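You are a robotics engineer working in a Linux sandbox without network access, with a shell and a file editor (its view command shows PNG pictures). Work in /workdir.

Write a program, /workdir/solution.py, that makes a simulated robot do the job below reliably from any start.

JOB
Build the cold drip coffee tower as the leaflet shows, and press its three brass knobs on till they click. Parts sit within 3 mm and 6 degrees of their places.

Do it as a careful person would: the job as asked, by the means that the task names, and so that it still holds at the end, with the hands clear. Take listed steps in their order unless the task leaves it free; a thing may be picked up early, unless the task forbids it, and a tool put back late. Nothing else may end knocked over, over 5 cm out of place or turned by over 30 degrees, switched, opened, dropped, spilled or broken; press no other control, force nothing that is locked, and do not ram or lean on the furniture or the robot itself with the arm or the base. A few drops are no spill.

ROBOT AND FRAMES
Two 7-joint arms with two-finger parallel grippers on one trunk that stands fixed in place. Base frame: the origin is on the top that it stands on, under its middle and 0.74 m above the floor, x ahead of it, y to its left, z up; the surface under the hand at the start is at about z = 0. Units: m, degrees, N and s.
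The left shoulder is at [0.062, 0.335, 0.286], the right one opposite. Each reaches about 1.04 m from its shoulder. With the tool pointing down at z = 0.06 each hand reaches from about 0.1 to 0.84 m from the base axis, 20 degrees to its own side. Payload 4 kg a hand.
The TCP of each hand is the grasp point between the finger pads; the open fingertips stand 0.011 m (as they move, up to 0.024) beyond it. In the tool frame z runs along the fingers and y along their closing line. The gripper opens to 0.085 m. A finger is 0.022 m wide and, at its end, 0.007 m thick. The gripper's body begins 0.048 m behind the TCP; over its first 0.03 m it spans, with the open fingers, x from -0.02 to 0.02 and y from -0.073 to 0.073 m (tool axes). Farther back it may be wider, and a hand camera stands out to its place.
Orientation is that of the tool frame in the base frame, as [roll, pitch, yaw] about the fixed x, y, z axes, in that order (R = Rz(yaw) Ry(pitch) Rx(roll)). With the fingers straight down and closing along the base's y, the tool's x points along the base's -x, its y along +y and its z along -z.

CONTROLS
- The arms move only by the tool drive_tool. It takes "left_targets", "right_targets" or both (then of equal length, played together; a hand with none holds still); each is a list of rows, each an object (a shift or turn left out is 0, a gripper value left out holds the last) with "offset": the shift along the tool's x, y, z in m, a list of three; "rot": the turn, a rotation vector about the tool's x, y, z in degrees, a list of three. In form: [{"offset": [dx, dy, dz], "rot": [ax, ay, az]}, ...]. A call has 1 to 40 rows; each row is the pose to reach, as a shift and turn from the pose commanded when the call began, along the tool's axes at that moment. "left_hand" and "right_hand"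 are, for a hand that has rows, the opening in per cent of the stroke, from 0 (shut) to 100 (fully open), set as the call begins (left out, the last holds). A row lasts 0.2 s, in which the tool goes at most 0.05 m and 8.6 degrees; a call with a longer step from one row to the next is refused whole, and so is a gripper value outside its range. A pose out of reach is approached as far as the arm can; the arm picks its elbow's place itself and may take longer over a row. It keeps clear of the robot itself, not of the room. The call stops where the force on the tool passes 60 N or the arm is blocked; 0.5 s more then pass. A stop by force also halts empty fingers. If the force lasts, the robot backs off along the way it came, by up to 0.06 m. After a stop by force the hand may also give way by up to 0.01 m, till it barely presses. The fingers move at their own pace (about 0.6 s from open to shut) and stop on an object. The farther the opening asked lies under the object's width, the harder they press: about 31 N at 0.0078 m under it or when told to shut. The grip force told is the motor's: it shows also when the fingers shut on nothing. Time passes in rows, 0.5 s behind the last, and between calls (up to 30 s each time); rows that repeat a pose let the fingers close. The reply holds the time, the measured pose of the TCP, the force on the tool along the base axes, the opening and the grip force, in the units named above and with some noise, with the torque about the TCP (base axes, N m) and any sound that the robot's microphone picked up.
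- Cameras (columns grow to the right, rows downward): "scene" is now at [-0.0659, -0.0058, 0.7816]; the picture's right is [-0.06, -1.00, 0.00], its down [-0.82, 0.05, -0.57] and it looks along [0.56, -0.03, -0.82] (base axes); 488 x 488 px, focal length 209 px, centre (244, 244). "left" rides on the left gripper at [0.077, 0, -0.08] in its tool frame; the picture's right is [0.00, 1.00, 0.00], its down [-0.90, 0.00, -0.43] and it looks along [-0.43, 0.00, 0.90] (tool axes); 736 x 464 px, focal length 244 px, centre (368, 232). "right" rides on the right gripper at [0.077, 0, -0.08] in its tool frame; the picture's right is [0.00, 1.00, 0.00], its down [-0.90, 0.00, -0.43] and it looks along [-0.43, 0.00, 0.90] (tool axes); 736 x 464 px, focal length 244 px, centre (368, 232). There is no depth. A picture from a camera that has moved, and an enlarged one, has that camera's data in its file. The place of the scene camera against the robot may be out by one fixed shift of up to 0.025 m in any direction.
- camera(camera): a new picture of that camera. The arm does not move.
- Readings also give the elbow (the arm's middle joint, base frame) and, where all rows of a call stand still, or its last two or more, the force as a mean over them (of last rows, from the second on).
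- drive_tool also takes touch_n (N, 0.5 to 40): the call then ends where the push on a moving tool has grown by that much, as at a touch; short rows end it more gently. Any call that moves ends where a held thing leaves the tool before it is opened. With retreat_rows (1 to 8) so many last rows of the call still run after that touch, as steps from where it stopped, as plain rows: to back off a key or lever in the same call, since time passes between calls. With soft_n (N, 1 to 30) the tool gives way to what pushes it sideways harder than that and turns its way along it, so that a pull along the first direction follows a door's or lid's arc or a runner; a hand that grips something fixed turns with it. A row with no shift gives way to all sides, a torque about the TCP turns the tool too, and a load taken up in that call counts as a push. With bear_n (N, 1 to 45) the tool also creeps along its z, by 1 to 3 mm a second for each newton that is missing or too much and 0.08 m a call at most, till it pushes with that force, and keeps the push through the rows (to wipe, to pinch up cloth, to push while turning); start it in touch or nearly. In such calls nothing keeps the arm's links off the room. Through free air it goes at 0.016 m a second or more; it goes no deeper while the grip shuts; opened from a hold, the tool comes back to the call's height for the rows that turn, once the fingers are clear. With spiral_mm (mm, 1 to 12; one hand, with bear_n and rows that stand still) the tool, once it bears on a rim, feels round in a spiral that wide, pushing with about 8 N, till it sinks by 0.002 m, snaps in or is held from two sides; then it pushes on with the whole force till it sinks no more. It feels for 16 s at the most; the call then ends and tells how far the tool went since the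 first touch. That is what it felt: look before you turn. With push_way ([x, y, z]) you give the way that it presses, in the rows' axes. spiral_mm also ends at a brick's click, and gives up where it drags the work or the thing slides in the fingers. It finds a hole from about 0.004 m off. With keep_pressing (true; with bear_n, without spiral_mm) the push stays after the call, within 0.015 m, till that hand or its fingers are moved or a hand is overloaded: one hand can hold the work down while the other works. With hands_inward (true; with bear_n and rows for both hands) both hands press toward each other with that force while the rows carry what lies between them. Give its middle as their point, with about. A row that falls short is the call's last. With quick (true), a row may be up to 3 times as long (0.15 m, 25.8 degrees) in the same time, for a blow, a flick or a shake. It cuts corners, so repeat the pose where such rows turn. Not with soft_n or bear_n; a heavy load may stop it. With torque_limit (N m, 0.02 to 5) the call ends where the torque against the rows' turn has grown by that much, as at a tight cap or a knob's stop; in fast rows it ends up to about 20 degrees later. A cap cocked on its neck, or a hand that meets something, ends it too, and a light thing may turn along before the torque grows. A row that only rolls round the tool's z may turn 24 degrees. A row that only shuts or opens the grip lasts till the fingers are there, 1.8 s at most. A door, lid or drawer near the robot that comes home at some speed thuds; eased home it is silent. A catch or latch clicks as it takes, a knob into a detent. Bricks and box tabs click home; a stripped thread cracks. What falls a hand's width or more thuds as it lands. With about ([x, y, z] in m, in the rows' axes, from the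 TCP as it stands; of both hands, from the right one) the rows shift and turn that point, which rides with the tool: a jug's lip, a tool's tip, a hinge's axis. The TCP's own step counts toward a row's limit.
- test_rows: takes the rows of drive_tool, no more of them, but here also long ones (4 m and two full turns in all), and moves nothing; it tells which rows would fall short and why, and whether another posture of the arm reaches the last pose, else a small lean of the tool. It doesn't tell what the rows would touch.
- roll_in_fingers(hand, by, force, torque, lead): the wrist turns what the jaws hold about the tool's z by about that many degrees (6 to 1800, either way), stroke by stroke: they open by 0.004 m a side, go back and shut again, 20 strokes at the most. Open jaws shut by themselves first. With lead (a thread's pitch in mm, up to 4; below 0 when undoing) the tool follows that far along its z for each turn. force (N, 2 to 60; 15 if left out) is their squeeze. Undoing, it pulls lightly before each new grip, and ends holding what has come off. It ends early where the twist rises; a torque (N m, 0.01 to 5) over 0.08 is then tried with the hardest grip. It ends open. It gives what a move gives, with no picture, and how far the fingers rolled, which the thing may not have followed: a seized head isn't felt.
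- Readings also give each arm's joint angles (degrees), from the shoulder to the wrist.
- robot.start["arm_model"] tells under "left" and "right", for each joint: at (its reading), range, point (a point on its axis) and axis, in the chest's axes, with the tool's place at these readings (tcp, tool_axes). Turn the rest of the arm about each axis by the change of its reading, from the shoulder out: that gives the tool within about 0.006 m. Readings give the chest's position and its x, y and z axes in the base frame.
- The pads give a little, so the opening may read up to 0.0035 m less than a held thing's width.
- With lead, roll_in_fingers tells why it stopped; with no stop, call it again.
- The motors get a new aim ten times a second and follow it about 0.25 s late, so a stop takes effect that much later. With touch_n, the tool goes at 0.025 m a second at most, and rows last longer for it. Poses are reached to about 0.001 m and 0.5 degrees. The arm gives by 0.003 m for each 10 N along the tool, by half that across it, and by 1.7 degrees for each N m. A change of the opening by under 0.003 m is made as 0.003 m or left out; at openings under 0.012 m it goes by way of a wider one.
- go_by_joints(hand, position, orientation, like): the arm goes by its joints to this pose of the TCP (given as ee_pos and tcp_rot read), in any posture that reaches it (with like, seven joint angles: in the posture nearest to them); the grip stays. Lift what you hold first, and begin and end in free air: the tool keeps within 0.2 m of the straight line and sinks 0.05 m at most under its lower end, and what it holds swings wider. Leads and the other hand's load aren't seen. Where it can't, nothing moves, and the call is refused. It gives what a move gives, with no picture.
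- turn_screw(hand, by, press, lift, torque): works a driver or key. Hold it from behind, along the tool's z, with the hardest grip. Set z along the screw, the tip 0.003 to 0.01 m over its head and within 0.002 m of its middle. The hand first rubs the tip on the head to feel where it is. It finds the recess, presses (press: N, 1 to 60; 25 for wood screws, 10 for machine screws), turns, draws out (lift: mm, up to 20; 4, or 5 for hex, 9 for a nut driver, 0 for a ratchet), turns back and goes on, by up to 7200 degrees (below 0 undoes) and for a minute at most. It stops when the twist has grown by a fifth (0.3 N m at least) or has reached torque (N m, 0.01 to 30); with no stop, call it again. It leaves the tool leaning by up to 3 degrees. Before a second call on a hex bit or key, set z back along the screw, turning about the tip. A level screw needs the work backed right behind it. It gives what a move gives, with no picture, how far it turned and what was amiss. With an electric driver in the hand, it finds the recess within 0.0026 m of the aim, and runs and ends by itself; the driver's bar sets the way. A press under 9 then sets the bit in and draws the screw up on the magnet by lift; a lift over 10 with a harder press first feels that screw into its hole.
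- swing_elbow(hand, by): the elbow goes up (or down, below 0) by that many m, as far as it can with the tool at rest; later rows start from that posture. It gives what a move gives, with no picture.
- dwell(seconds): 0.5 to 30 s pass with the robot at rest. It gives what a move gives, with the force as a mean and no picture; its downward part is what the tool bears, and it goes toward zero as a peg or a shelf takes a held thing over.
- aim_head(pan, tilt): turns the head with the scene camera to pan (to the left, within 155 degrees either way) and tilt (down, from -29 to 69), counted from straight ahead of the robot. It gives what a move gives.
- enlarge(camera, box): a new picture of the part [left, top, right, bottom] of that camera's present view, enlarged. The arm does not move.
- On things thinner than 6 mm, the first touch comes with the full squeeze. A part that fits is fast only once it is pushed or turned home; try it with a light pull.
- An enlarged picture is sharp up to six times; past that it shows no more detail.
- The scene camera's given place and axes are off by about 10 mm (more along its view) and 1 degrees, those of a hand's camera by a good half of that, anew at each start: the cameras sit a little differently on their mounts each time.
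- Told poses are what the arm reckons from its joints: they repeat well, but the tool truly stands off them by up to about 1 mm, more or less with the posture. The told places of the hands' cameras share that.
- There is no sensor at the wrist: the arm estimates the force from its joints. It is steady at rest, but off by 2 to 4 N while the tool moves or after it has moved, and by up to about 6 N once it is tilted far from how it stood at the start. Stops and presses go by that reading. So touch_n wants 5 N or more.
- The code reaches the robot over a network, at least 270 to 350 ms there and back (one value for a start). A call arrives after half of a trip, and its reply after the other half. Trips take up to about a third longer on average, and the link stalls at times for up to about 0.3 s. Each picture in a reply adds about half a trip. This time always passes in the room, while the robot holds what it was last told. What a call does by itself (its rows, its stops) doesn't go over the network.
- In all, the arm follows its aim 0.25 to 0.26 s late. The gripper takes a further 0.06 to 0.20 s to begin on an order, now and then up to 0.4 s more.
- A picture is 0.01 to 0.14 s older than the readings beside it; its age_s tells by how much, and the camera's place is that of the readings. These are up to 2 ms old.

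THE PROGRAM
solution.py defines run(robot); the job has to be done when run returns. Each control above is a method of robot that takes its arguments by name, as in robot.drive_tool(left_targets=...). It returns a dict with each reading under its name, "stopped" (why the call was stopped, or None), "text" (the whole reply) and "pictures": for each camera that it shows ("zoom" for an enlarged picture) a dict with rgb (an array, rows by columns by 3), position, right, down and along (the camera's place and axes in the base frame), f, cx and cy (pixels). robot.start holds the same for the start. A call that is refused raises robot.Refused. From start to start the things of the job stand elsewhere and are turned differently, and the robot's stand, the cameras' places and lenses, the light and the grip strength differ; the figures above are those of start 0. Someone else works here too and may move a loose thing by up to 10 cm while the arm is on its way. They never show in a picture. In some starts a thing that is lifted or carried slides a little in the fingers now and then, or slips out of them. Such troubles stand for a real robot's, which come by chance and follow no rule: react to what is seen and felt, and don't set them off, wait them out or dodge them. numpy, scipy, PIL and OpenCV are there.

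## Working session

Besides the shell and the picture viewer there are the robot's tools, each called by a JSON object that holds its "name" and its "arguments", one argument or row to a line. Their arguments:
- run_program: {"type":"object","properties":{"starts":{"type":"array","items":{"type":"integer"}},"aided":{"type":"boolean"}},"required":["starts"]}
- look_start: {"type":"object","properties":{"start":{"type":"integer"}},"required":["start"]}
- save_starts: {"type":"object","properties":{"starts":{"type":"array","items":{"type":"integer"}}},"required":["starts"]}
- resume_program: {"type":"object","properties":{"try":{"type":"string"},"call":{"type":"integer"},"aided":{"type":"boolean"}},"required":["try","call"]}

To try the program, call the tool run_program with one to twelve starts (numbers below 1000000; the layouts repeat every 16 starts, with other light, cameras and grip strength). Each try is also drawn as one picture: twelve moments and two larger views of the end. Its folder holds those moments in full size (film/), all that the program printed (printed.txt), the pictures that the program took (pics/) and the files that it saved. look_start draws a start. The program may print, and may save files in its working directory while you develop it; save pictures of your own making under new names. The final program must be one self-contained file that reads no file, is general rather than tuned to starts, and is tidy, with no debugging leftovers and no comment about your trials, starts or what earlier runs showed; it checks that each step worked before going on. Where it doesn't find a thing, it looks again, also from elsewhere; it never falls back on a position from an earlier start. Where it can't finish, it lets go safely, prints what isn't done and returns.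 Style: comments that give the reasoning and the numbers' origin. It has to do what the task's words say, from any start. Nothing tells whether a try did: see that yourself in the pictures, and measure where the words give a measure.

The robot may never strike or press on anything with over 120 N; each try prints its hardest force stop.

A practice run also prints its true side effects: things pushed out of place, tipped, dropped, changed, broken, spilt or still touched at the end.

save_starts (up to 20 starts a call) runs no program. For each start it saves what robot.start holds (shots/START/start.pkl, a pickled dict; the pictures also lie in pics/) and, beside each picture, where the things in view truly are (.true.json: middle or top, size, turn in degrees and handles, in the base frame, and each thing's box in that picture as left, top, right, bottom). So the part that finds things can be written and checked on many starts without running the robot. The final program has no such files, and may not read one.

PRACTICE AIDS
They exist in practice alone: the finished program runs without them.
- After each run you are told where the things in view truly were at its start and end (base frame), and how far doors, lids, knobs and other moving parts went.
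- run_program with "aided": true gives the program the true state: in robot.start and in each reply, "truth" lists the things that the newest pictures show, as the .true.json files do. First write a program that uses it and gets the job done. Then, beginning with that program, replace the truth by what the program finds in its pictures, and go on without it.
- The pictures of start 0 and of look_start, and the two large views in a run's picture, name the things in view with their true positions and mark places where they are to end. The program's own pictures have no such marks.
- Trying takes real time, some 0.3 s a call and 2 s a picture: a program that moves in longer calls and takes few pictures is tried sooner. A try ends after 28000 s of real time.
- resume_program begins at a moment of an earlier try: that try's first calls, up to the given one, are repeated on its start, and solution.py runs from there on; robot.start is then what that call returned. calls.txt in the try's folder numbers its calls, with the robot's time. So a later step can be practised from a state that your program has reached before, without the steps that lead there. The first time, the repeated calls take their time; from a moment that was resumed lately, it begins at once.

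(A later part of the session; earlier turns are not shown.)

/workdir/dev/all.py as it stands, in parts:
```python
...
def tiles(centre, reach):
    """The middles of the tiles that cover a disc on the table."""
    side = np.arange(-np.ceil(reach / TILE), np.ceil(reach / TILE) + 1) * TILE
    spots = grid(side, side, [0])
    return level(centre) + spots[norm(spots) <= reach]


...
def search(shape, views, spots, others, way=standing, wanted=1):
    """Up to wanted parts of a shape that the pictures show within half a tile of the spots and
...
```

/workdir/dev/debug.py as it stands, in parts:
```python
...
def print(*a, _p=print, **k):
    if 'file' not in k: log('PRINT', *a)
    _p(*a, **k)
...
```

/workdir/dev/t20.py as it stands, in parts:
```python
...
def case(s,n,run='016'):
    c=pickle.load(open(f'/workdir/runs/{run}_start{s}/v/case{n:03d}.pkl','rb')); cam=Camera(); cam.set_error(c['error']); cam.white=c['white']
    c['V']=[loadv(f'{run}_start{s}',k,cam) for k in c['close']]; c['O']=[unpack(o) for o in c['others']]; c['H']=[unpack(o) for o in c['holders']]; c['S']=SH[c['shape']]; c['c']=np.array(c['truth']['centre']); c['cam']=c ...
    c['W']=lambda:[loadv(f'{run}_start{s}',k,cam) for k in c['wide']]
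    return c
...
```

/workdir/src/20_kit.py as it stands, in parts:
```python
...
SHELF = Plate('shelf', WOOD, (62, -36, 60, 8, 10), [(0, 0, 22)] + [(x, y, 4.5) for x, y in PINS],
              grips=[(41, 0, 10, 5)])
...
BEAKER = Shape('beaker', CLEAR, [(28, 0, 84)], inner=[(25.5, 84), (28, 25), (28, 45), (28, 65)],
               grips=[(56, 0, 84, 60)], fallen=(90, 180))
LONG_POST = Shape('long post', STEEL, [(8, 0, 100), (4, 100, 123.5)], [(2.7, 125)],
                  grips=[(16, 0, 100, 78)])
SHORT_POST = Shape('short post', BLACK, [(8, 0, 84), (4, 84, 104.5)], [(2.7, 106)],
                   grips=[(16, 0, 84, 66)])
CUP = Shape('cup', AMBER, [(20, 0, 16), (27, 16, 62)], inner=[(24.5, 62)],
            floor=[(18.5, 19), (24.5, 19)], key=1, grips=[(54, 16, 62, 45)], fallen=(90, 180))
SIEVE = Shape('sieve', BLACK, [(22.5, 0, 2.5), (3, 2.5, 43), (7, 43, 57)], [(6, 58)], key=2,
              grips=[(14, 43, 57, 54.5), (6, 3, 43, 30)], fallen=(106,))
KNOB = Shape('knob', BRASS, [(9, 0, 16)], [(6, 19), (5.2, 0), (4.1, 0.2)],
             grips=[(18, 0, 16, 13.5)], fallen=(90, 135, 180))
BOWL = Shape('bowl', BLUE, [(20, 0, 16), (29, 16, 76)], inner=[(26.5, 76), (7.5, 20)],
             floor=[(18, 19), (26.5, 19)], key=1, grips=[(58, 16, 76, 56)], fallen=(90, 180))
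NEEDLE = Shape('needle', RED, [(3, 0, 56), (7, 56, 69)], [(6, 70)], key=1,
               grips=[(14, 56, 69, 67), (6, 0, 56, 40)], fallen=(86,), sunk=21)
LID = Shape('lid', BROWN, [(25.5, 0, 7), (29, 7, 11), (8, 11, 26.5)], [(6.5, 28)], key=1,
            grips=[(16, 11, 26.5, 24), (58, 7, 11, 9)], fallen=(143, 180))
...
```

```bash
cd /workdir/dev; cat > t26.py <<'E'
from t20 import *
part=int(sys.argv[1])
C=[(54,21),(62,126),(61,88),(52,28),(52,116),(59,56),(55,112),(57,42),(59,80),(55,24),(52,21),(57,119)]
for s,n in C[part::2]:
    c=case(s,n); out=[]
    for S in (KNOB,NEEDLE,SIEVE,SHORT_POST,LONG_POST,LID,CUP,BOWL,BEAKER,SHELF):
        if S is c['S']: continue
        F=search(S,c['V'],tiles(c['c'],0.0),c['O'],anyhow)
        out+=[f"{S.name} {m:.2f}" for m,t in F if m>.35]
    print(s,n,c['S'].name,':',', '.join(out),flush=True)
E
export OMP_NUM_THREADS=1; (timeout 570 python3 t26.py 0 > /tmp/a.txt & timeout 570 python3 t26.py 1 > /tmp/b.txt; wait; sort /tmp/a.txt /tmp/b.txt)
```

```text
52 116 needle : knob 0.83, long post 0.39
52 28 shelf : cup 0.38
54 21 beaker : long post 0.40
55 24 lid : long post 0.45, cup 0.40, beaker 0.39
57 42 bowl : long post 0.40, beaker 0.36
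59 56 knob : short post 0.41, long post 0.52
61 88 beaker : long post 0.48, bowl 0.41
62 126 long post : 
```

```bash
cd /workdir && ls && wc -l src/* && cat build.sh && cat src/10_geometry* src/20_kit*
```

```text
build.sh
dev
pics
runs
shots
solution.py
src
src_v014b
src_v015
start0
tab.py
  116 src/10_geometry.py
  265 src/20_kit.py
   55 src/30_hand.py
  255 src/40_vision.py
  152 src/45_search.py
  241 src/50_planning.py
  130 src/60_arm.py
  216 src/70_table.py
  288 src/80_job.py
 1718 total
#!/bin/bash
# build.sh            -> final solution.py ; build.sh dbg [extra files] -> with logging
cd /workdir; cat src/[0-9]*.py > solution.py
if [ "$1" = dbg ]; then shift; cat dev/debug.py "$@" >> solution.py; fi
python -c "import ast;ast.parse(open('solution.py').read())"; wc -l solution.py; awk 'length>100{print FILENAME": "FNR}' src/*.py
"""Builds the cold drip coffee tower with the right arm and the camera on its hand.

Every part is known by its shape and colour alone. It is found by laying its edges over the
pictures, looked at again just before the grip, measured in the hand above its place, lowered
till it touches, and checked in a picture once it is let go. A part that has been moved or has
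slipped out of the fingers is searched for and taken again.

Lengths are in metres and angles in degrees unless a comment says otherwise.
"""
import re
from collections import namedtuple
from contextlib import suppress
from functools import cached_property, lru_cache
from itertools import product

import cv2
import numpy as np
from scipy.spatial import cKDTree
from scipy.spatial.transform import Rotation

MM = 0.001
EAST, NORTH, UP = np.eye(3)


# ------------------------------------------------------------------------------------ geometry

def norm(v):
    return np.linalg.norm(v, axis=-1)


def unit(v):
    return v / (norm(v)[..., None] + 1e-12)


def turn(vector):
    """The rotation matrix of a rotation vector in degrees."""
    return Rotation.from_rotvec(vector, degrees=True).as_matrix()


def turn_vector(matrix):
    return Rotation.from_matrix(matrix).as_rotvec(degrees=True)


def angle(a, b):
    return np.degrees(np.arccos(np.clip((unit(a) * unit(b)).sum(-1), -1, 1)))


def swing(a, b):
    """The shortest rotation that takes direction a to direction b."""
    axis = np.cross(a, b)
    if norm(axis) < 1e-9:
        axis = np.cross(a, np.eye(3)[np.argmin(np.abs(a))])
    return turn(unit(axis) * angle(a, b))


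def bearing(v):
    return np.degrees(np.arctan2(v[..., 1], v[..., 0]))


def towards(degrees):
    """The level direction of a bearing."""
    return turn(UP * degrees)[:, 0]


def level(v):
    return v * [1, 1, 0]


def wrap(degrees):
    return (degrees + 180) % 360 - 180


def spaced(low, high, step):
    return np.linspace(low, high, int(np.ceil((high - low) / step - 1e-6)) + 1)


def grid(*axes):
    return np.stack(np.meshgrid(*axes, indexing='ij'), -1).reshape(-1, len(axes))


class Pose:
    """A place p and the axes R (as columns) of one frame in another, or an array of such."""

    def __init__(self, p, R=np.eye(3)):
        self.p = np.array(p, float)
        self.R = R

    def __matmul__(self, other):
        return Pose(self.p + (self.R @ other.p[..., None])[..., 0], self.R @ other.R)

    def __getitem__(self, index):
        return Pose(self.p[index], self.R[index])

    @property
    def axis(self):
        return self.R[..., 2]

    def inverse(self):
        return Pose(-self.p @ self.R, self.R.T)

    def out(self, points):
        return points @ self.R.T + self.p

    def into(self, points):
        return (points - self.p) @ self.R

    def shifted(self, shift):
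        return Pose(self.p + shift, self.R)

    def turned(self, rotation, pivot):
        return Pose(pivot + rotation @ (self.p - pivot), rotation @ self.R)


def stacked(poses):
    return Pose([pose.p for pose in poses], np.array([pose.R for pose in poses]))


# ------------------------------------------------------------------------------------- the kit

MAT = 8 * MM  # top of the mat that the kit is laid out on; the table is z = 0

# Colours against the white of the mat, as ranges of green/red, blue/red and brightness. The
# ranges span each material's look from shadow to highlight.
BRASS = (0.60, 0.92), (0.00, 0.42), (0.20, 1.60)
WOOD = (0.62, 0.84), (0.30, 0.60), (0.40, 1.30)
AMBER = (0.35, 0.85), (0.00, 0.75), (0.20, 1.00)
BROWN = (0.55, 0.85), (0.35, 0.75), (0.12, 0.65)
BLUE = (1.08, 2.50), (1.15, 4.00), (0.25, 1.30)
GREEN = (1.15, 1.80), (1.05, 1.60), (0.12, 0.60)
RED = (0.10, 0.62), (0.10, 0.65), (0.15, 1.30)
BLACK = (0.70, 1.40), (0.70, 1.60), (0.00, 0.35)
STEEL = (0.82, 1.15), (0.65, 1.20), (0.15, 1.60)
CLEAR = (0.92, 1.40), (0.65, 1.40), (0.20, 1.20)
WHITE = (0.95, 1.06), (0.90, 1.12), (0.70, 1.30)


def circle(x, y, r, z, step):
    count = max(16, int(2 * np.pi * r / step))
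    a = (np.arange(count) + 0.5) * 2 * np.pi / count
    cos, sin, zero = np.cos(a), np.sin(a), np.zeros(count)
    return np.c_[x + r * cos, y + r * sin, z + zero], np.c_[-sin, cos, zero]


def segment(a, b, step):
    a, b = np.array(a), np.array(b)
    count = max(3, int(norm(b - a) / step))
    share = (np.arange(count)[:, None] + 0.5) / count
    return a + share * (b - a), np.tile(unit(b - a), (count, 1))


def joined(curves):
    return tuple(np.vstack([np.zeros((0, 3))] + [curve[i] for curve in curves]) for i in (0, 1))


def between_heights(points, rays, z0, z1):
    """The stretch of each ray (0 at the point, 1 at the eye) that lies between two heights."""
    rise = rays[:, 2:] + 1e-12
    a, b = (z0 - points[:, 2:]) / rise, (z1 - points[:, 2:]) / rise
    return np.maximum(np.minimum(a, b), 0), np.minimum(np.maximum(a, b), 1)


class Shape:
    """A round part, in its own frame: origin at the foot, z up its axis. Sizes are in mm.

    drums are (radius, bottom, top); rings are further edges, as (radius, height). A glass also
    shows the rings in inner, and the far half of those in floor. key is the drum that has the
    part's colour. grips are where the fingers can hold it: (width, bottom, top, best height).
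    fallen lists the tilts at which the part comes to rest after a fall. Edges under the height
    sunk are left out, as the part may stand that deep in a holder.
    """
    round = True
    grip_y = 0
    SKIN = 0.3 * MM  # so deep a ray must cut into the bulk to count as blocked

    def __init__(self, name, colour, drums, rings=(), inner=(), floor=(), key=0, grips=(),
                 fallen=(90,), sunk=-1):
        self.name, self.colour, self.glass = name, colour, bool(inner)
        self.grips = np.array(grips) * MM
        self.fallen, self.sunk = fallen, sunk * MM
        self.drums = np.array([(0, 0, *drum) for drum in drums]) * MM
        rings = list(rings) + [(r, z) for r, *ends in drums for z in ends]
        self.height = max(z for _, z in rings) * MM
        self.radius = self.drums[:, 2].max()
        self.step = min(max(self.height, 2 * self.radius) / 13, 4 * MM)  # along an edge
        self.inside = min([z for _, z in floor] or [3]) * MM  # where things in a glass would lie
        self.rims, self.inner, self.floor = (
            joined([circle(0, 0, r * MM, z * MM, self.step) for r, z in some])
            for some in (rings, inner, floor))
        self.middle = UP * self.height / 2
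        # Points well inside the key drum show its colour from whichever side it is seen.
        r, z0, z1 = self.drums[key, 2:]
        self.patch = circle(0, 0, 0.55 * r, 0, 1)[0][::2]
        self.patch[:, 2] = z0 + (z1 - z0) * np.tile([0.25, 0.6, 0.4, 0.75], 2)

    def edges(self, eye):
        """Points on the edges that can be seen from the eye, and the edges' directions."""
        curves = [self.rims]
        for x, y, r, z0, z1 in self.drums:
            away = np.hypot(eye[0] - x, eye[1] - y)
            if z1 - z0 > 6 * MM and away > 2 * r:
                for side in (-1, 1):
                    a = np.arctan2(eye[1] - y, eye[0] - x) + side * np.arccos(r / away)
                    u, v = x + r * np.cos(a), y + r * np.sin(a)
                    curves.append(segment([u, v, z0], [u, v, z1], self.step))
        points, directions = joined(curves)
        seen = ~self.hides(points, eye) & (points[:, 2] > self.sunk)
        far = self.floor[0] @ level(eye) < 0
        return joined([(points[seen], directions[seen]), self.inner,
                       (self.floor[0][far], self.floor[1][far])])

    def hides(self, points, eye):
        """Which of the points the part's bulk hides from the eye (all in the part's frame)."""
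        rays = eye - points
        x, y, r, z0, z1 = self.drums.T
        first, last = between_heights(points, rays, z0 + self.SKIN, z1 - self.SKIN)
        u, v, du, dv = points[:, :1] - x, points[:, 1:2] - y, rays[:, :1], rays[:, 1:2]
        nearest = np.clip(-(u * du + v * dv) / (du * du + dv * dv + 1e-12), first, last)
        inside = np.hypot(u + nearest * du, v + nearest * dv) < r - self.SKIN
        return (inside & (last > first)).any(1)

    @cached_property
    def skin(self):
        """Points 1.5 mm apart on the surface, for the map of heights. A glass is open above."""
        step, curves = 1.5 * MM, [self.rims]
        for x, y, r, z0, z1 in self.drums:
            curves += [circle(x, y, r, z, step) for z in spaced(z0, z1, step)]
            for z in [z0] if self.glass else [z0, z1]:
                curves += [circle(x, y, inner, z, step) for inner in spaced(0, r, step)]
        return joined(curves)[0]


class Plate(Shape):
    """A slab with round corners, sizes in mm. Its origin lies under the tower's axis, x runs
    along its long side and y towards the third post. holes are (x, y, radius), pins are drums
    (x, y, radius, bottom, top) and rings are (x, y, radius, height)."""
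    round = glass = False
    grip_y = 39.5 * MM  # a shelf is held by the bridge between its big hole and its back edge
    sunk, step = -MM, 4 * MM
    inner = floor = joined([])

    def __init__(self, name, colour, size, holes=(), pins=(), rings=(), grips=()):
        self.name, self.colour = name, colour
        self.grips = np.array(grips) * MM
        self.half, self.front, self.back, self.corner, self.thick = np.array(size) * MM
        self.holes = np.reshape(holes, (-1, 3)) * MM
        self.drums = np.reshape(pins, (-1, 5)) * MM
        curves = [circle(*np.array(ring) * MM, self.step) for ring in rings]
        curves += [circle(x, y, r, z, self.step) for x, y, r, _, z in self.drums]
        # A hole has a 1 mm chamfer at its top.
        curves += [circle(x, y, r + wider, z, self.step) for x, y, r in self.holes
                   for wider, z in ((0, 0), (0, self.thick - MM), (MM, self.thick))]
        self.rims = joined(curves + self.outline(0) + self.outline(self.thick))
        self.height = max([self.thick, *self.drums[:, 4]])
        self.middle = np.array([0, (self.front + self.back) / 2, self.height / 2])
        self.radius, self.inside = (self.back - self.front) / 2, self.thick
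        self.patch = grid(np.array([-0.7, -0.5, 0.5, 0.7]) * self.half,
                          [0.6 * self.front, 0.6 * self.back], [self.thick])

    def outline(self, z):
        w, y0, y1, c = self.half, self.front, self.back, self.corner
        points, directions = circle(0, 0, c, z, self.step)
        points[:, 0] += np.sign(points[:, 0]) * (w - c)
        points[:, 1] += np.where(points[:, 1] > 0, y1 - c, y0 + c)
        return ([(points, directions)]
                + [segment([c - w, y, z], [w - c, y, z], self.step) for y in (y0, y1)]
                + [segment([x, y0 + c, z], [x, y1 - c, z], self.step) for x in (-w, w)])

    def covers(self, x, y, inset):
        c = self.corner
        out_x = np.maximum(np.abs(x) - self.half + c, 0)
        out_y = np.maximum(np.maximum(y - self.back, self.front - y) + c, 0)
        solid = np.hypot(out_x, out_y) < c - inset
        for u, v, r in self.holes:
            solid &= np.hypot(x - u, y - v) > r + inset
        return solid

    def hides(self, points, eye):
        rays = eye - points
        first, last = between_heights(points, rays, self.SKIN, self.thick - MM)
        along = first + (last - first) * np.array([0, 0.15, 0.5, 1])
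        solid = self.covers(points[:, :1] + along * rays[:, :1],
                            points[:, 1:2] + along * rays[:, 1:2], self.SKIN)
        return (solid & (last > first)).any(1) | Shape.hides(self, points, eye)

    @cached_property
    def skin(self):
        step = 1.5 * MM
        points = grid(spaced(-self.half, self.half, step), spaced(self.front, self.back, step),
                      [0, self.thick])
        pins = [circle(x, y, inner, z, step)[0] for x, y, r, _, z in self.drums
                for inner in spaced(0, r, step)]
        return np.vstack([points[self.covers(points[:, 0], points[:, 1], 0)], *pins])


# The kit's sizes in mm, measured in close pictures.
PINS = (0, 46), (48, -4), (-48, -4)
BASE = Plate('base', GREEN, (75, -50, 74, 10, 20), pins=[(x, y, 3.7, 20, 34) for x, y in PINS],
             rings=[(0, 0, 30, 20)])
SHELF = Plate('shelf', WOOD, (62, -36, 60, 8, 10), [(0, 0, 22)] + [(x, y, 4.5) for x, y in PINS],
              grips=[(41, 0, 10, 5)])
SHELF_HOLE = Shape('hole', WOOD, [(56, 9, 10)], inner=[(22, 9), (23, 10)], sunk=11)
BEAKER = Shape('beaker', CLEAR, [(28, 0, 84)], inner=[(25.5, 84), (28, 25), (28, 45), (28, 65)],
               grips=[(56, 0, 84, 60)], fallen=(90, 180))
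LONG_POST = Shape('long post', STEEL, [(8, 0, 100), (4, 100, 123.5)], [(2.7, 125)],
                  grips=[(16, 0, 100, 78)])
SHORT_POST = Shape('short post', BLACK, [(8, 0, 84), (4, 84, 104.5)], [(2.7, 106)],
                   grips=[(16, 0, 84, 66)])
CUP = Shape('cup', AMBER, [(20, 0, 16), (27, 16, 62)], inner=[(24.5, 62)],
            floor=[(18.5, 19), (24.5, 19)], key=1, grips=[(54, 16, 62, 45)], fallen=(90, 180))
SIEVE = Shape('sieve', BLACK, [(22.5, 0, 2.5), (3, 2.5, 43), (7, 43, 57)], [(6, 58)], key=2,
              grips=[(14, 43, 57, 54.5), (6, 3, 43, 30)], fallen=(106,))
KNOB = Shape('knob', BRASS, [(9, 0, 16)], [(6, 19), (5.2, 0), (4.1, 0.2)],
             grips=[(18, 0, 16, 13.5)], fallen=(90, 135, 180))
BOWL = Shape('bowl', BLUE, [(20, 0, 16), (29, 16, 76)], inner=[(26.5, 76), (7.5, 20)],
             floor=[(18, 19), (26.5, 19)], key=1, grips=[(58, 16, 76, 56)], fallen=(90, 180))
NEEDLE = Shape('needle', RED, [(3, 0, 56), (7, 56, 69)], [(6, 70)], key=1,
               grips=[(14, 56, 69, 67), (6, 0, 56, 40)], fallen=(86,), sunk=21)
LID = Shape('lid', BROWN, [(25.5, 0, 7), (29, 7, 11), (8, 11, 26.5)], [(6.5, 28)], key=1,
            grips=[(16, 11, 26.5, 24), (58, 7, 11, 9)], fallen=(143, 180))

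# What parts are laid out on, with its shift along the part's x. These holders stay on the mat,
# in the hand's way, when their part is gone.
PEG = Shape('peg', STEEL, [(4, 0, 15)])
BLOCK = Plate('block', WOOD, (11, -11, 11, 3, 22), [(0, 0, 3.5)])
RAIL = Plate('rail', STEEL, (5, -25, 49, 1, 14))
HOLDERS = {LONG_POST: [(PEG, 0)], SHORT_POST: [(PEG, 0)],
           NEEDLE: [(BLOCK, 0)], SHELF: [(RAIL, -44 * MM), (RAIL, 44 * MM)]}

# The leaflet's steps. place is the part's foot, in mm from the base's foot under the recess; on
# is what it lines up with, and entry is how many mm it travels over or into what takes it.
Step = namedtuple('Step', 'shape place on entry')
STEPS = [Step(BEAKER, (0, 0, 15), BASE, 6),
         *[Step(LONG_POST, (*pin, 20), BASE, 15) for pin in PINS],
         Step(SHELF, (0, 0, 120), BASE, 25),
         Step(CUP, (0, 0, 114), SHELF, 16),
         Step(SIEVE, (0, 0, 133), CUP, 43),
         *[Step(SHORT_POST, (*pin, 130), SHELF, 15) for pin in PINS],
         Step(SHELF, (0, 0, 214), SHELF, 22),
         *[Step(KNOB, (*pin, 224), SHELF, 12) for pin in PINS],
         Step(BOWL, (0, 0, 208), SHELF, 16),
         Step(NEEDLE, (0, 0, 212), BOWL, 16),
         Step(LID, (0, 0, 277), BOWL, 7)]


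class Thing:
    """One part of the kit, and where it is believed to be."""

    def __init__(self, shape, pose):
        self.shape, self.pose = shape, pose

    @property
    def middle(self):
        return self.pose.out(self.shape.middle)

    @property
    def ends(self):
        shape = self.shape
        return self.pose.out(shape.middle + np.outer((-1, 1), shape.middle if shape.round
                                                     else EAST * shape.half))

    @property
    def tilt(self):
        return angle(self.pose.axis, UP)

    @property
    def skin(self):
        return self.pose.out(self.shape.skin)

    def hides(self, points, eye):
        """Edges are too faint through a glass's wall to count, but not through its mouth."""
        shape, points, eye = self.shape, self.pose.into(points), self.pose.into(eye)
        hidden = shape.hides(points, eye)
        if shape.glass:
            ends = between_heights(points, eye - points, 0, shape.height)
            first, last = (norm(level(points + end * (eye - points))) for end in ends)
            hidden &= (first > shape.radius) | (last > shape.radius - 2.5 * MM)
        return hidden

    def contains(self, points):
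        points = self.pose.into(points)
        return self.shape.hides(points, points + UP * 0.1 * MM)
```

```bash
cd /workdir && cat src/30_hand* src/40_vision*
```

```text
# ------------------------------------------------------------------------------------ the hand

STROKE = 0.085
PAD = 11 * MM  # half the width of a finger

# The rest of the hand in mm of the tool frame, from pictures of it, with 3 mm added all round.
HAND_BOXES = [((-23, -45, -107), (23, 45, -47)),  # palm
              ((60, -16, -121), (102, 16, -75)),  # camera
              ((34, -16, -131), (71, 16, -102)),  # its strut
              ((-59, -19, -125), (-31, 19, -82)),  # plug
              ((34, -49, -173), (82, 49, -140))]  # the wrist's own camera
HAND_DRUMS = [(41, -260, -101), (53, -360, -257)]  # flange and wrist, as (radius, from, to)


def tip_reach(opening):
    """How far the fingertips stand beyond the TCP: they swing on 57 mm links, from the stated
    11 mm when open to 24 mm when nearly shut."""
    return np.sqrt(0.057 ** 2 - (opening / 2 - 0.005) ** 2) - 0.032


def finger_boxes(opening):
    """Pads, their backs, and the links of both fingers, as boxes (low corner, high corner) in
    the tool frame. Sizes from the gripper's data and from pictures of the hand."""
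    y, tip = opening / 2, tip_reach(opening)
    one = [(PAD, y, y + 0.007, tip - 0.038, tip),
           (0.007, y, y + 0.013, tip - 0.038, tip - 0.014),
           (0.014, y, y + 0.020, tip - 0.060, tip - 0.036),
           (0.014, y, min(y + 0.038, 0.073), -0.090, tip - 0.043),
           (0.020, min(y, 0.020), max(y + 0.012, 0.030), -0.090, tip - 0.058)]
    return np.array([[[-x, min(s * y0, s * y1), z0], [x, max(s * y0, s * y1), z1]]
                     for x, y0, y1, z0, z1 in one for s in (-1, 1)])


def boxes_hide(boxes, points, eye):
    rays = (eye - points)[:, None] + 1e-12
    a, b = (boxes[:, 0] - points[:, None]) / rays, (boxes[:, 1] - points[:, None]) / rays
    first, last = np.minimum(a, b).max(2), np.maximum(a, b).min(2)
    return (np.minimum(last, 1) > np.maximum(first, 0.005)).any(1)



@lru_cache(maxsize=None)
def hand_points(opening, width):
    """Points on the hand's surface in the tool frame, while it shuts from opening to width."""
    def faces(low, high, step):
        points = grid(*[spaced(a, b, step) for a, b in zip(low, high)])
        return points[(np.isclose(points, low) | np.isclose(points, high)).any(1)]

    longer = UP * (tip_reach(width) - tip_reach(opening))
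    points = [faces(low, high + longer, 3 * MM) for low, high in finger_boxes(opening)]
    points += [faces(low, high, 6 * MM) for low, high in np.array(HAND_BOXES) * MM]
    points += [circle(0, 0, r, z, 6 * MM)[0] for r, z0, z1 in np.array(HAND_DRUMS) * MM
               for z in spaced(z0, z1, 6 * MM)]
    return np.vstack(points)

# -------------------------------------------------------------------------------------- seeing

# The support from which a fit near the expected pose is believed, and that from which a find
# anywhere is. Right fits reach 0.6 to 0.9; wrong ones mostly stay under 0.4.
SURE, CERTAIN = 0.5, 0.6


class Camera:
    """What is learnt about the hand camera: how it sits off its told place, and its white."""

    def __init__(self):
        self.set_error(np.zeros(6))
        self.white = np.full(3, 170.0)

    def balance(self, views):
        """Takes white from the mat, the largest bright and plain area in the pictures."""
        pixels = np.vstack([view.smooth[::4, ::4].reshape(-1, 3) for view in views])
        pixels = pixels[pixels.min(1) > 0.7 * pixels.max(1)]
        self.white = np.median(pixels[pixels.sum(1) >= np.median(pixels.sum(1))], 0)

    def set_error(self, error):
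        """error is a shift (m) and a turn (radians) in the camera's own axes."""
        self.error, self.offset = error, Pose(error[:3], turn(np.degrees(error[3:])))


class View:
    """One picture, with the pose of the camera and of the fingers that stand in it."""

    def __init__(self, picture, camera, tool, opening):
        self.camera, self.tool, self.fingers = camera, tool, finger_boxes(opening)
        u, _, vt = np.linalg.svd(np.array([picture[k] for k in ('right', 'down', 'along')]).T)
        self.told = Pose(picture['position'], u @ vt)
        self.f = picture['f']
        self.centre = np.array([picture['cx'], picture['cy']]) - 0.5  # a pixel's middle is whole
        self.rgb = np.ascontiguousarray(picture['rgb'])
        self.size = np.array(self.rgb.shape[1::-1])
        self.smooth = cv2.GaussianBlur(self.rgb.astype(np.float32), (0, 0), 0.8)
        self.dx, self.dy = (cv2.Sobel(self.smooth, -1, *d, scale=1 / 8) for d in ((1, 0), (0, 1)))
        # Most of a picture is plain, so its median slope is its grain; an edge must top that.
        self.grain = 0.8 + 2.0 * np.median(norm(self.dx[::4, ::4]))

    @property
    def pose(self):
        return self.told @ self.camera.offset

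    @cached_property
    def field(self):
        """Per pixel, the way that nearby edges run, as cos and sin of the doubled angle. It is
        1 long within some 2 mm of a clear edge, and near 0 in plain or tangled places."""
        # Shadows and the gleam on metal are soft, and are taken out; true edges are sharp.
        dx, dy = (slope - cv2.GaussianBlur(slope, (0, 0), 2.5) for slope in (self.dx, self.dy))
        blur = max(1.6 * MM * self.f / self.told.p[2], 2)
        xx, yy, xy = (cv2.GaussianBlur((a * b).sum(2), (0, 0), blur) * blur / 2
                      for a, b in ((dx, dx), (dy, dy), (dx, dy)))
        return np.dstack([xx - yy, 2 * xy]) / (xx + yy + 0.5 * self.grain ** 2)[..., None]

    def pixels(self, local):
        return self.f * local[..., :2] / np.maximum(local[..., 2:], 1e-3) + self.centre

    def project(self, points):
        return self.pixels(self.pose.into(points))

    def shows(self, pixels, border=3):
        return ((pixels > border) & (pixels < self.size - 1 - border)).all(-1)

    @staticmethod
    def sample(image, pixels):
        pixels = np.clip(pixels, -9999, 9999).astype(np.float32)
        return cv2.remap(image, pixels, None, cv2.INTER_LINEAR, borderMode=cv2.BORDER_REPLICATE)

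    def blocked(self, points, others):
        eye = self.pose.p
        hidden = boxes_hide(self.fingers, self.tool.into(points), self.tool.into(eye))
        for other in others:
            hidden |= other.hides(points, eye)
        return hidden

    def edges(self, thing, others=()):
        """The thing's edge points that this picture would show, their pixels, and the
        directions across the edges."""
        points, directions = thing.shape.edges(thing.pose.into(self.pose.p))
        points, directions = thing.pose.out(points), directions @ thing.pose.R.T
        pixels = self.project(points)
        along = self.project(points + directions * MM) - pixels
        # An edge seen end-on crowds its points into a few pixels and tells nothing.
        keep = self.shows(pixels) & (norm(along) > 0.25 * MM * self.f / norm(points - self.pose.p))
        keep[keep] = ~self.blocked(points[keep], others)
        return points[keep], pixels[keep], unit(along[keep]) @ np.array([[0, 1], [-1, 0]])

    def likeness(self, pixels, colour):
        """1 where the pixels lie in a colour's ranges, falling to 0 a fifth outside them."""
        r, g, b = np.moveaxis(self.sample(self.smooth, pixels) / self.camera.white + 0.01, -1, 0)
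        seen = np.log(np.stack([g / r, b / r, np.maximum(r, b)], -1) + 0.01)
        low, high = np.log(np.array(colour) + 0.01).T
        outside = np.maximum(np.maximum(low - seen, seen - high), 0)
        return np.maximum(1 - outside @ [8, 5, 2.5], 0)

    def nearest_edges(self, pixels, across, spread):
        """How far across each predicted edge the likeliest real one lies, and how clear it is."""
        steps = np.arange(-np.ceil(2.5 * spread) - 1, np.ceil(2.5 * spread) + 1.1, 0.5)
        places = pixels[:, None] + steps[:, None] * across[:, None]
        dx, dy = self.sample(self.dx, places), self.sample(self.dy, places)
        nx, ny = across[:, 0, None, None], across[:, 1, None, None]
        slope = norm(dx * nx + dy * ny)
        # A slope along the predicted edge means that another edge crosses it here.
        strength = np.maximum(slope - 1.5 * norm(dy * nx - dx * ny), 0)[:, 1:-1]
        before, here, after = slope[:, :-2], slope[:, 1:-1], slope[:, 2:]
        clear = ((here >= before) & (here > after)) * strength / (strength + self.grain)
        merit = clear * np.sqrt(here / (here + 6 * self.grain))
        best = np.argmax(merit * np.exp(-0.5 * (steps[1:-1] / spread) ** 2), 1)
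        at = np.arange(len(best)), best
        bend = np.minimum(before[at] - 2 * here[at] + after[at], -1e-6)
        shift = np.clip(0.25 * (before[at] - after[at]) / bend, -0.25, 0.25)
        return steps[best + 1] + shift, clear[at]


def scan(thing, views, shifts, others=()):
    """For each shift of the thing, how well the pictures' edges and colour agree with it."""
    patch = thing.pose.out(thing.shape.patch)
    colour, patches, seeing = np.zeros(len(shifts)), np.zeros(len(shifts)), []
    for view in views:
        if view.shows(view.project(thing.middle), -60):
            seeing.append(view)
            pixels = view.project(patch + shifts[:, None])
            shown = view.shows(pixels) & ~view.blocked(patch, others)
            colour += (view.likeness(pixels, thing.shape.colour) * shown).sum(1)
            patches += shown.sum(1)
    colour /= np.maximum(patches, 4)
    scores, worth = np.zeros(len(shifts)), np.flatnonzero(colour > 0.3)
    if len(worth):
        total, count = 0, 0
        for view in seeing:
            points, _, across = view.edges(thing, others)
            if len(points):
                every = slice(None, None, len(points) // 70 + 1)
                nx, ny = across[every].T
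                pixels = view.pixels(view.pose.into(points[every])
                                     + (shifts[worth] @ view.pose.R)[:, None])
                field, shown = view.sample(view.field, pixels), view.shows(pixels)
                agree = field[..., 0] * (nx * nx - ny * ny) + field[..., 1] * 2 * nx * ny
                total, count = total + (agree * shown).sum(1), count + shown.sum(1)
        # The added count keeps a few lucky points at a picture's border from scoring high.
        scores[worth] = total / (count + 15) * (0.5 + 0.5 * colour[worth])
    return scores


def refine(thing, views, slack, others=(), frame=np.eye(3), reach=3 * MM, calibrate=False):
    """Moves the thing till its edges lie on the pictures' (reweighted least squares).

    slack is how far its present pose may be out: three shifts (m) and three turns (degrees)
    along the axes of frame. With calibrate, the camera's place on its mount is fitted too.
    """
    camera = views[0].camera
    axes = np.kron(np.eye(2), frame)
    sigma = np.r_[slack[:3], np.radians(slack[3:])]
    stiffness = np.zeros((12, 12))
    stiffness[:6, :6] = axes @ np.diag(sigma ** -2) @ axes.T
    # The stated errors of a hand camera's place: some 6 mm and 0.6 degrees.
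    stiffness[6:, 6:] = np.diag(np.repeat([0.006, 0.011], 3) ** -2.0)
    moved, free = np.r_[np.zeros(6), camera.error], 12 if calibrate else 6
    for share in (1, 0.7, 0.5, 0.35, 0.25, 0.15, 0, 0):
        rows, gaps, weights, spreads = [], [], [], []
        for view in views:
            points, pixels, across = view.edges(thing, others)
            if len(points) < 8:
                continue
            local = view.pose.into(points)
            spread = max(share * reach * view.f / local[:, 2].mean(), 1.5)
            gap, clear = view.nearest_edges(pixels, across, spread)
            # How many pixels an edge moves across itself as its point moves in the room.
            pull = np.c_[across, -(across * local[:, :2]).sum(1) / local[:, 2]]
            pull *= view.f / local[:, 2:]
            world = pull @ view.pose.R.T
            rows.append(np.c_[world, np.cross(points - thing.middle, world),
                              -pull, -np.cross(local, pull)][:, :free])
            gaps.append(gap)
            weights.append(clear ** 2)
            spreads.append(np.full(len(gap), 0.5 * spread))
        if not rows:
            return
        rows, gaps, weights, spreads = map(np.concatenate, (rows, gaps, weights, spreads))
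        step, hold = np.zeros(free), stiffness[:free, :free]
        for _ in range(4):
            # Errors along one edge go together, so a point counts as good to 1.5 pixels only.
            weight = weights / (1 + ((gaps - rows @ step) / spreads) ** 2) / 1.5 ** 2
            step = np.linalg.solve(rows.T @ (rows * weight[:, None]) + hold,
                                   rows.T @ (gaps * weight) - hold @ moved[:free])
        moved[:free] += step
        thing.pose = thing.pose.turned(turn(np.degrees(step[3:6])), thing.middle).shifted(step[:3])
        if calibrate:
            camera.set_error(moved[6:].copy())


def support(thing, views, others=()):
    """The share of the thing's edges that the pictures bear out."""
    found, count = 0, 0
    for view in views:
        points, pixels, across = view.edges(thing, others)
        if len(points) >= 8:
            # An edge counts within 1.3 pixels, or 0.5 mm in a close picture.
            near = max(1.3, 0.5 * MM * view.f / norm(thing.middle - view.pose.p))
            gap, clear = view.nearest_edges(pixels, across, 0.6 * near)
            found += (np.minimum(clear / 0.5, 1) * (np.abs(gap) < near)).sum()
            count += len(points)
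    return found / (count + 5)


def right_colour(thing, views, others):
    """1 if the thing has its colour in most pictures, falling to 0.4 if in none. It is for
    telling new finds apart only: close by, a glossy part mirrors what stands next to it."""
    patch, colours = thing.pose.out(thing.shape.patch), []
    for view in views:
        pixels = view.project(patch)
        shown = view.shows(pixels) & ~view.blocked(patch, others)
        colours += list(view.likeness(pixels[None], thing.shape.colour)[0, shown])
    return min(1, 0.4 + np.mean(colours)) if colours else 1


def fit(thing, views, slack, others, frame=np.eye(3), starts=None):
    """Refines a thing from one or more first poses, the likeliest first, and returns its
    support. The thing is moved only if that is sure."""
    best = 0
    for pose in starts or [thing.pose]:
        trial = Thing(thing.shape, pose)
        refine(trial, views, slack, others, frame)
        merit = support(trial, views, others)
        # One picture tells depth poorly, so a less likely pose has to be clearly better.
        if merit > (best + 0.06 if best > SURE else best):
            best = merit
            if best > SURE:
                thing.pose = trial.pose
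    return best


def raised_points(a, b):
    """Points of whatever stands on the table, from two pictures taken a small step apart."""
    images = []
    for view in a, b:
        # Dividing by the surroundings takes out the change of exposure between the pictures.
        grey = view.smooth.mean(2) + 10
        images.append(np.uint8(np.clip(128 * grey / cv2.GaussianBlur(grey, (0, 0), 12), 0, 255)))
    here = cv2.goodFeaturesToTrack(images[0], 2500, 0.02, 3)
    if here is None:
        return np.zeros((0, 3))
    there = cv2.calcOpticalFlowPyrLK(*images, here, None, winSize=(11, 11))[0]
    back = cv2.calcOpticalFlowPyrLK(*images[::-1], there, None, winSize=(11, 11))[0]
    matrices = [np.array([[v.f, 0, v.centre[0]], [0, v.f, v.centre[1]], [0, 0, 1]])
                @ np.c_[v.pose.R.T, v.pose.inverse().p] for v in (a, b)]
    points = cv2.triangulatePoints(*matrices, here[:, 0].T, there[:, 0].T)
    points = (points[:3] / (points[3] + 1e-12)).T
    good = (norm(back - here)[:, 0] < 0.3) & (norm(b.project(points) - there[:, 0]) < 0.4)
    points = points[good & (points[:, 2] > 0.025) & (points[:, 2] < a.tool.p[2] - 0.04)]
    # A wrong match lands by itself, while a real surface gives its points neighbours.
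    return points[cKDTree(points).query_ball_point(points, 0.02, return_length=True) > 4]
```

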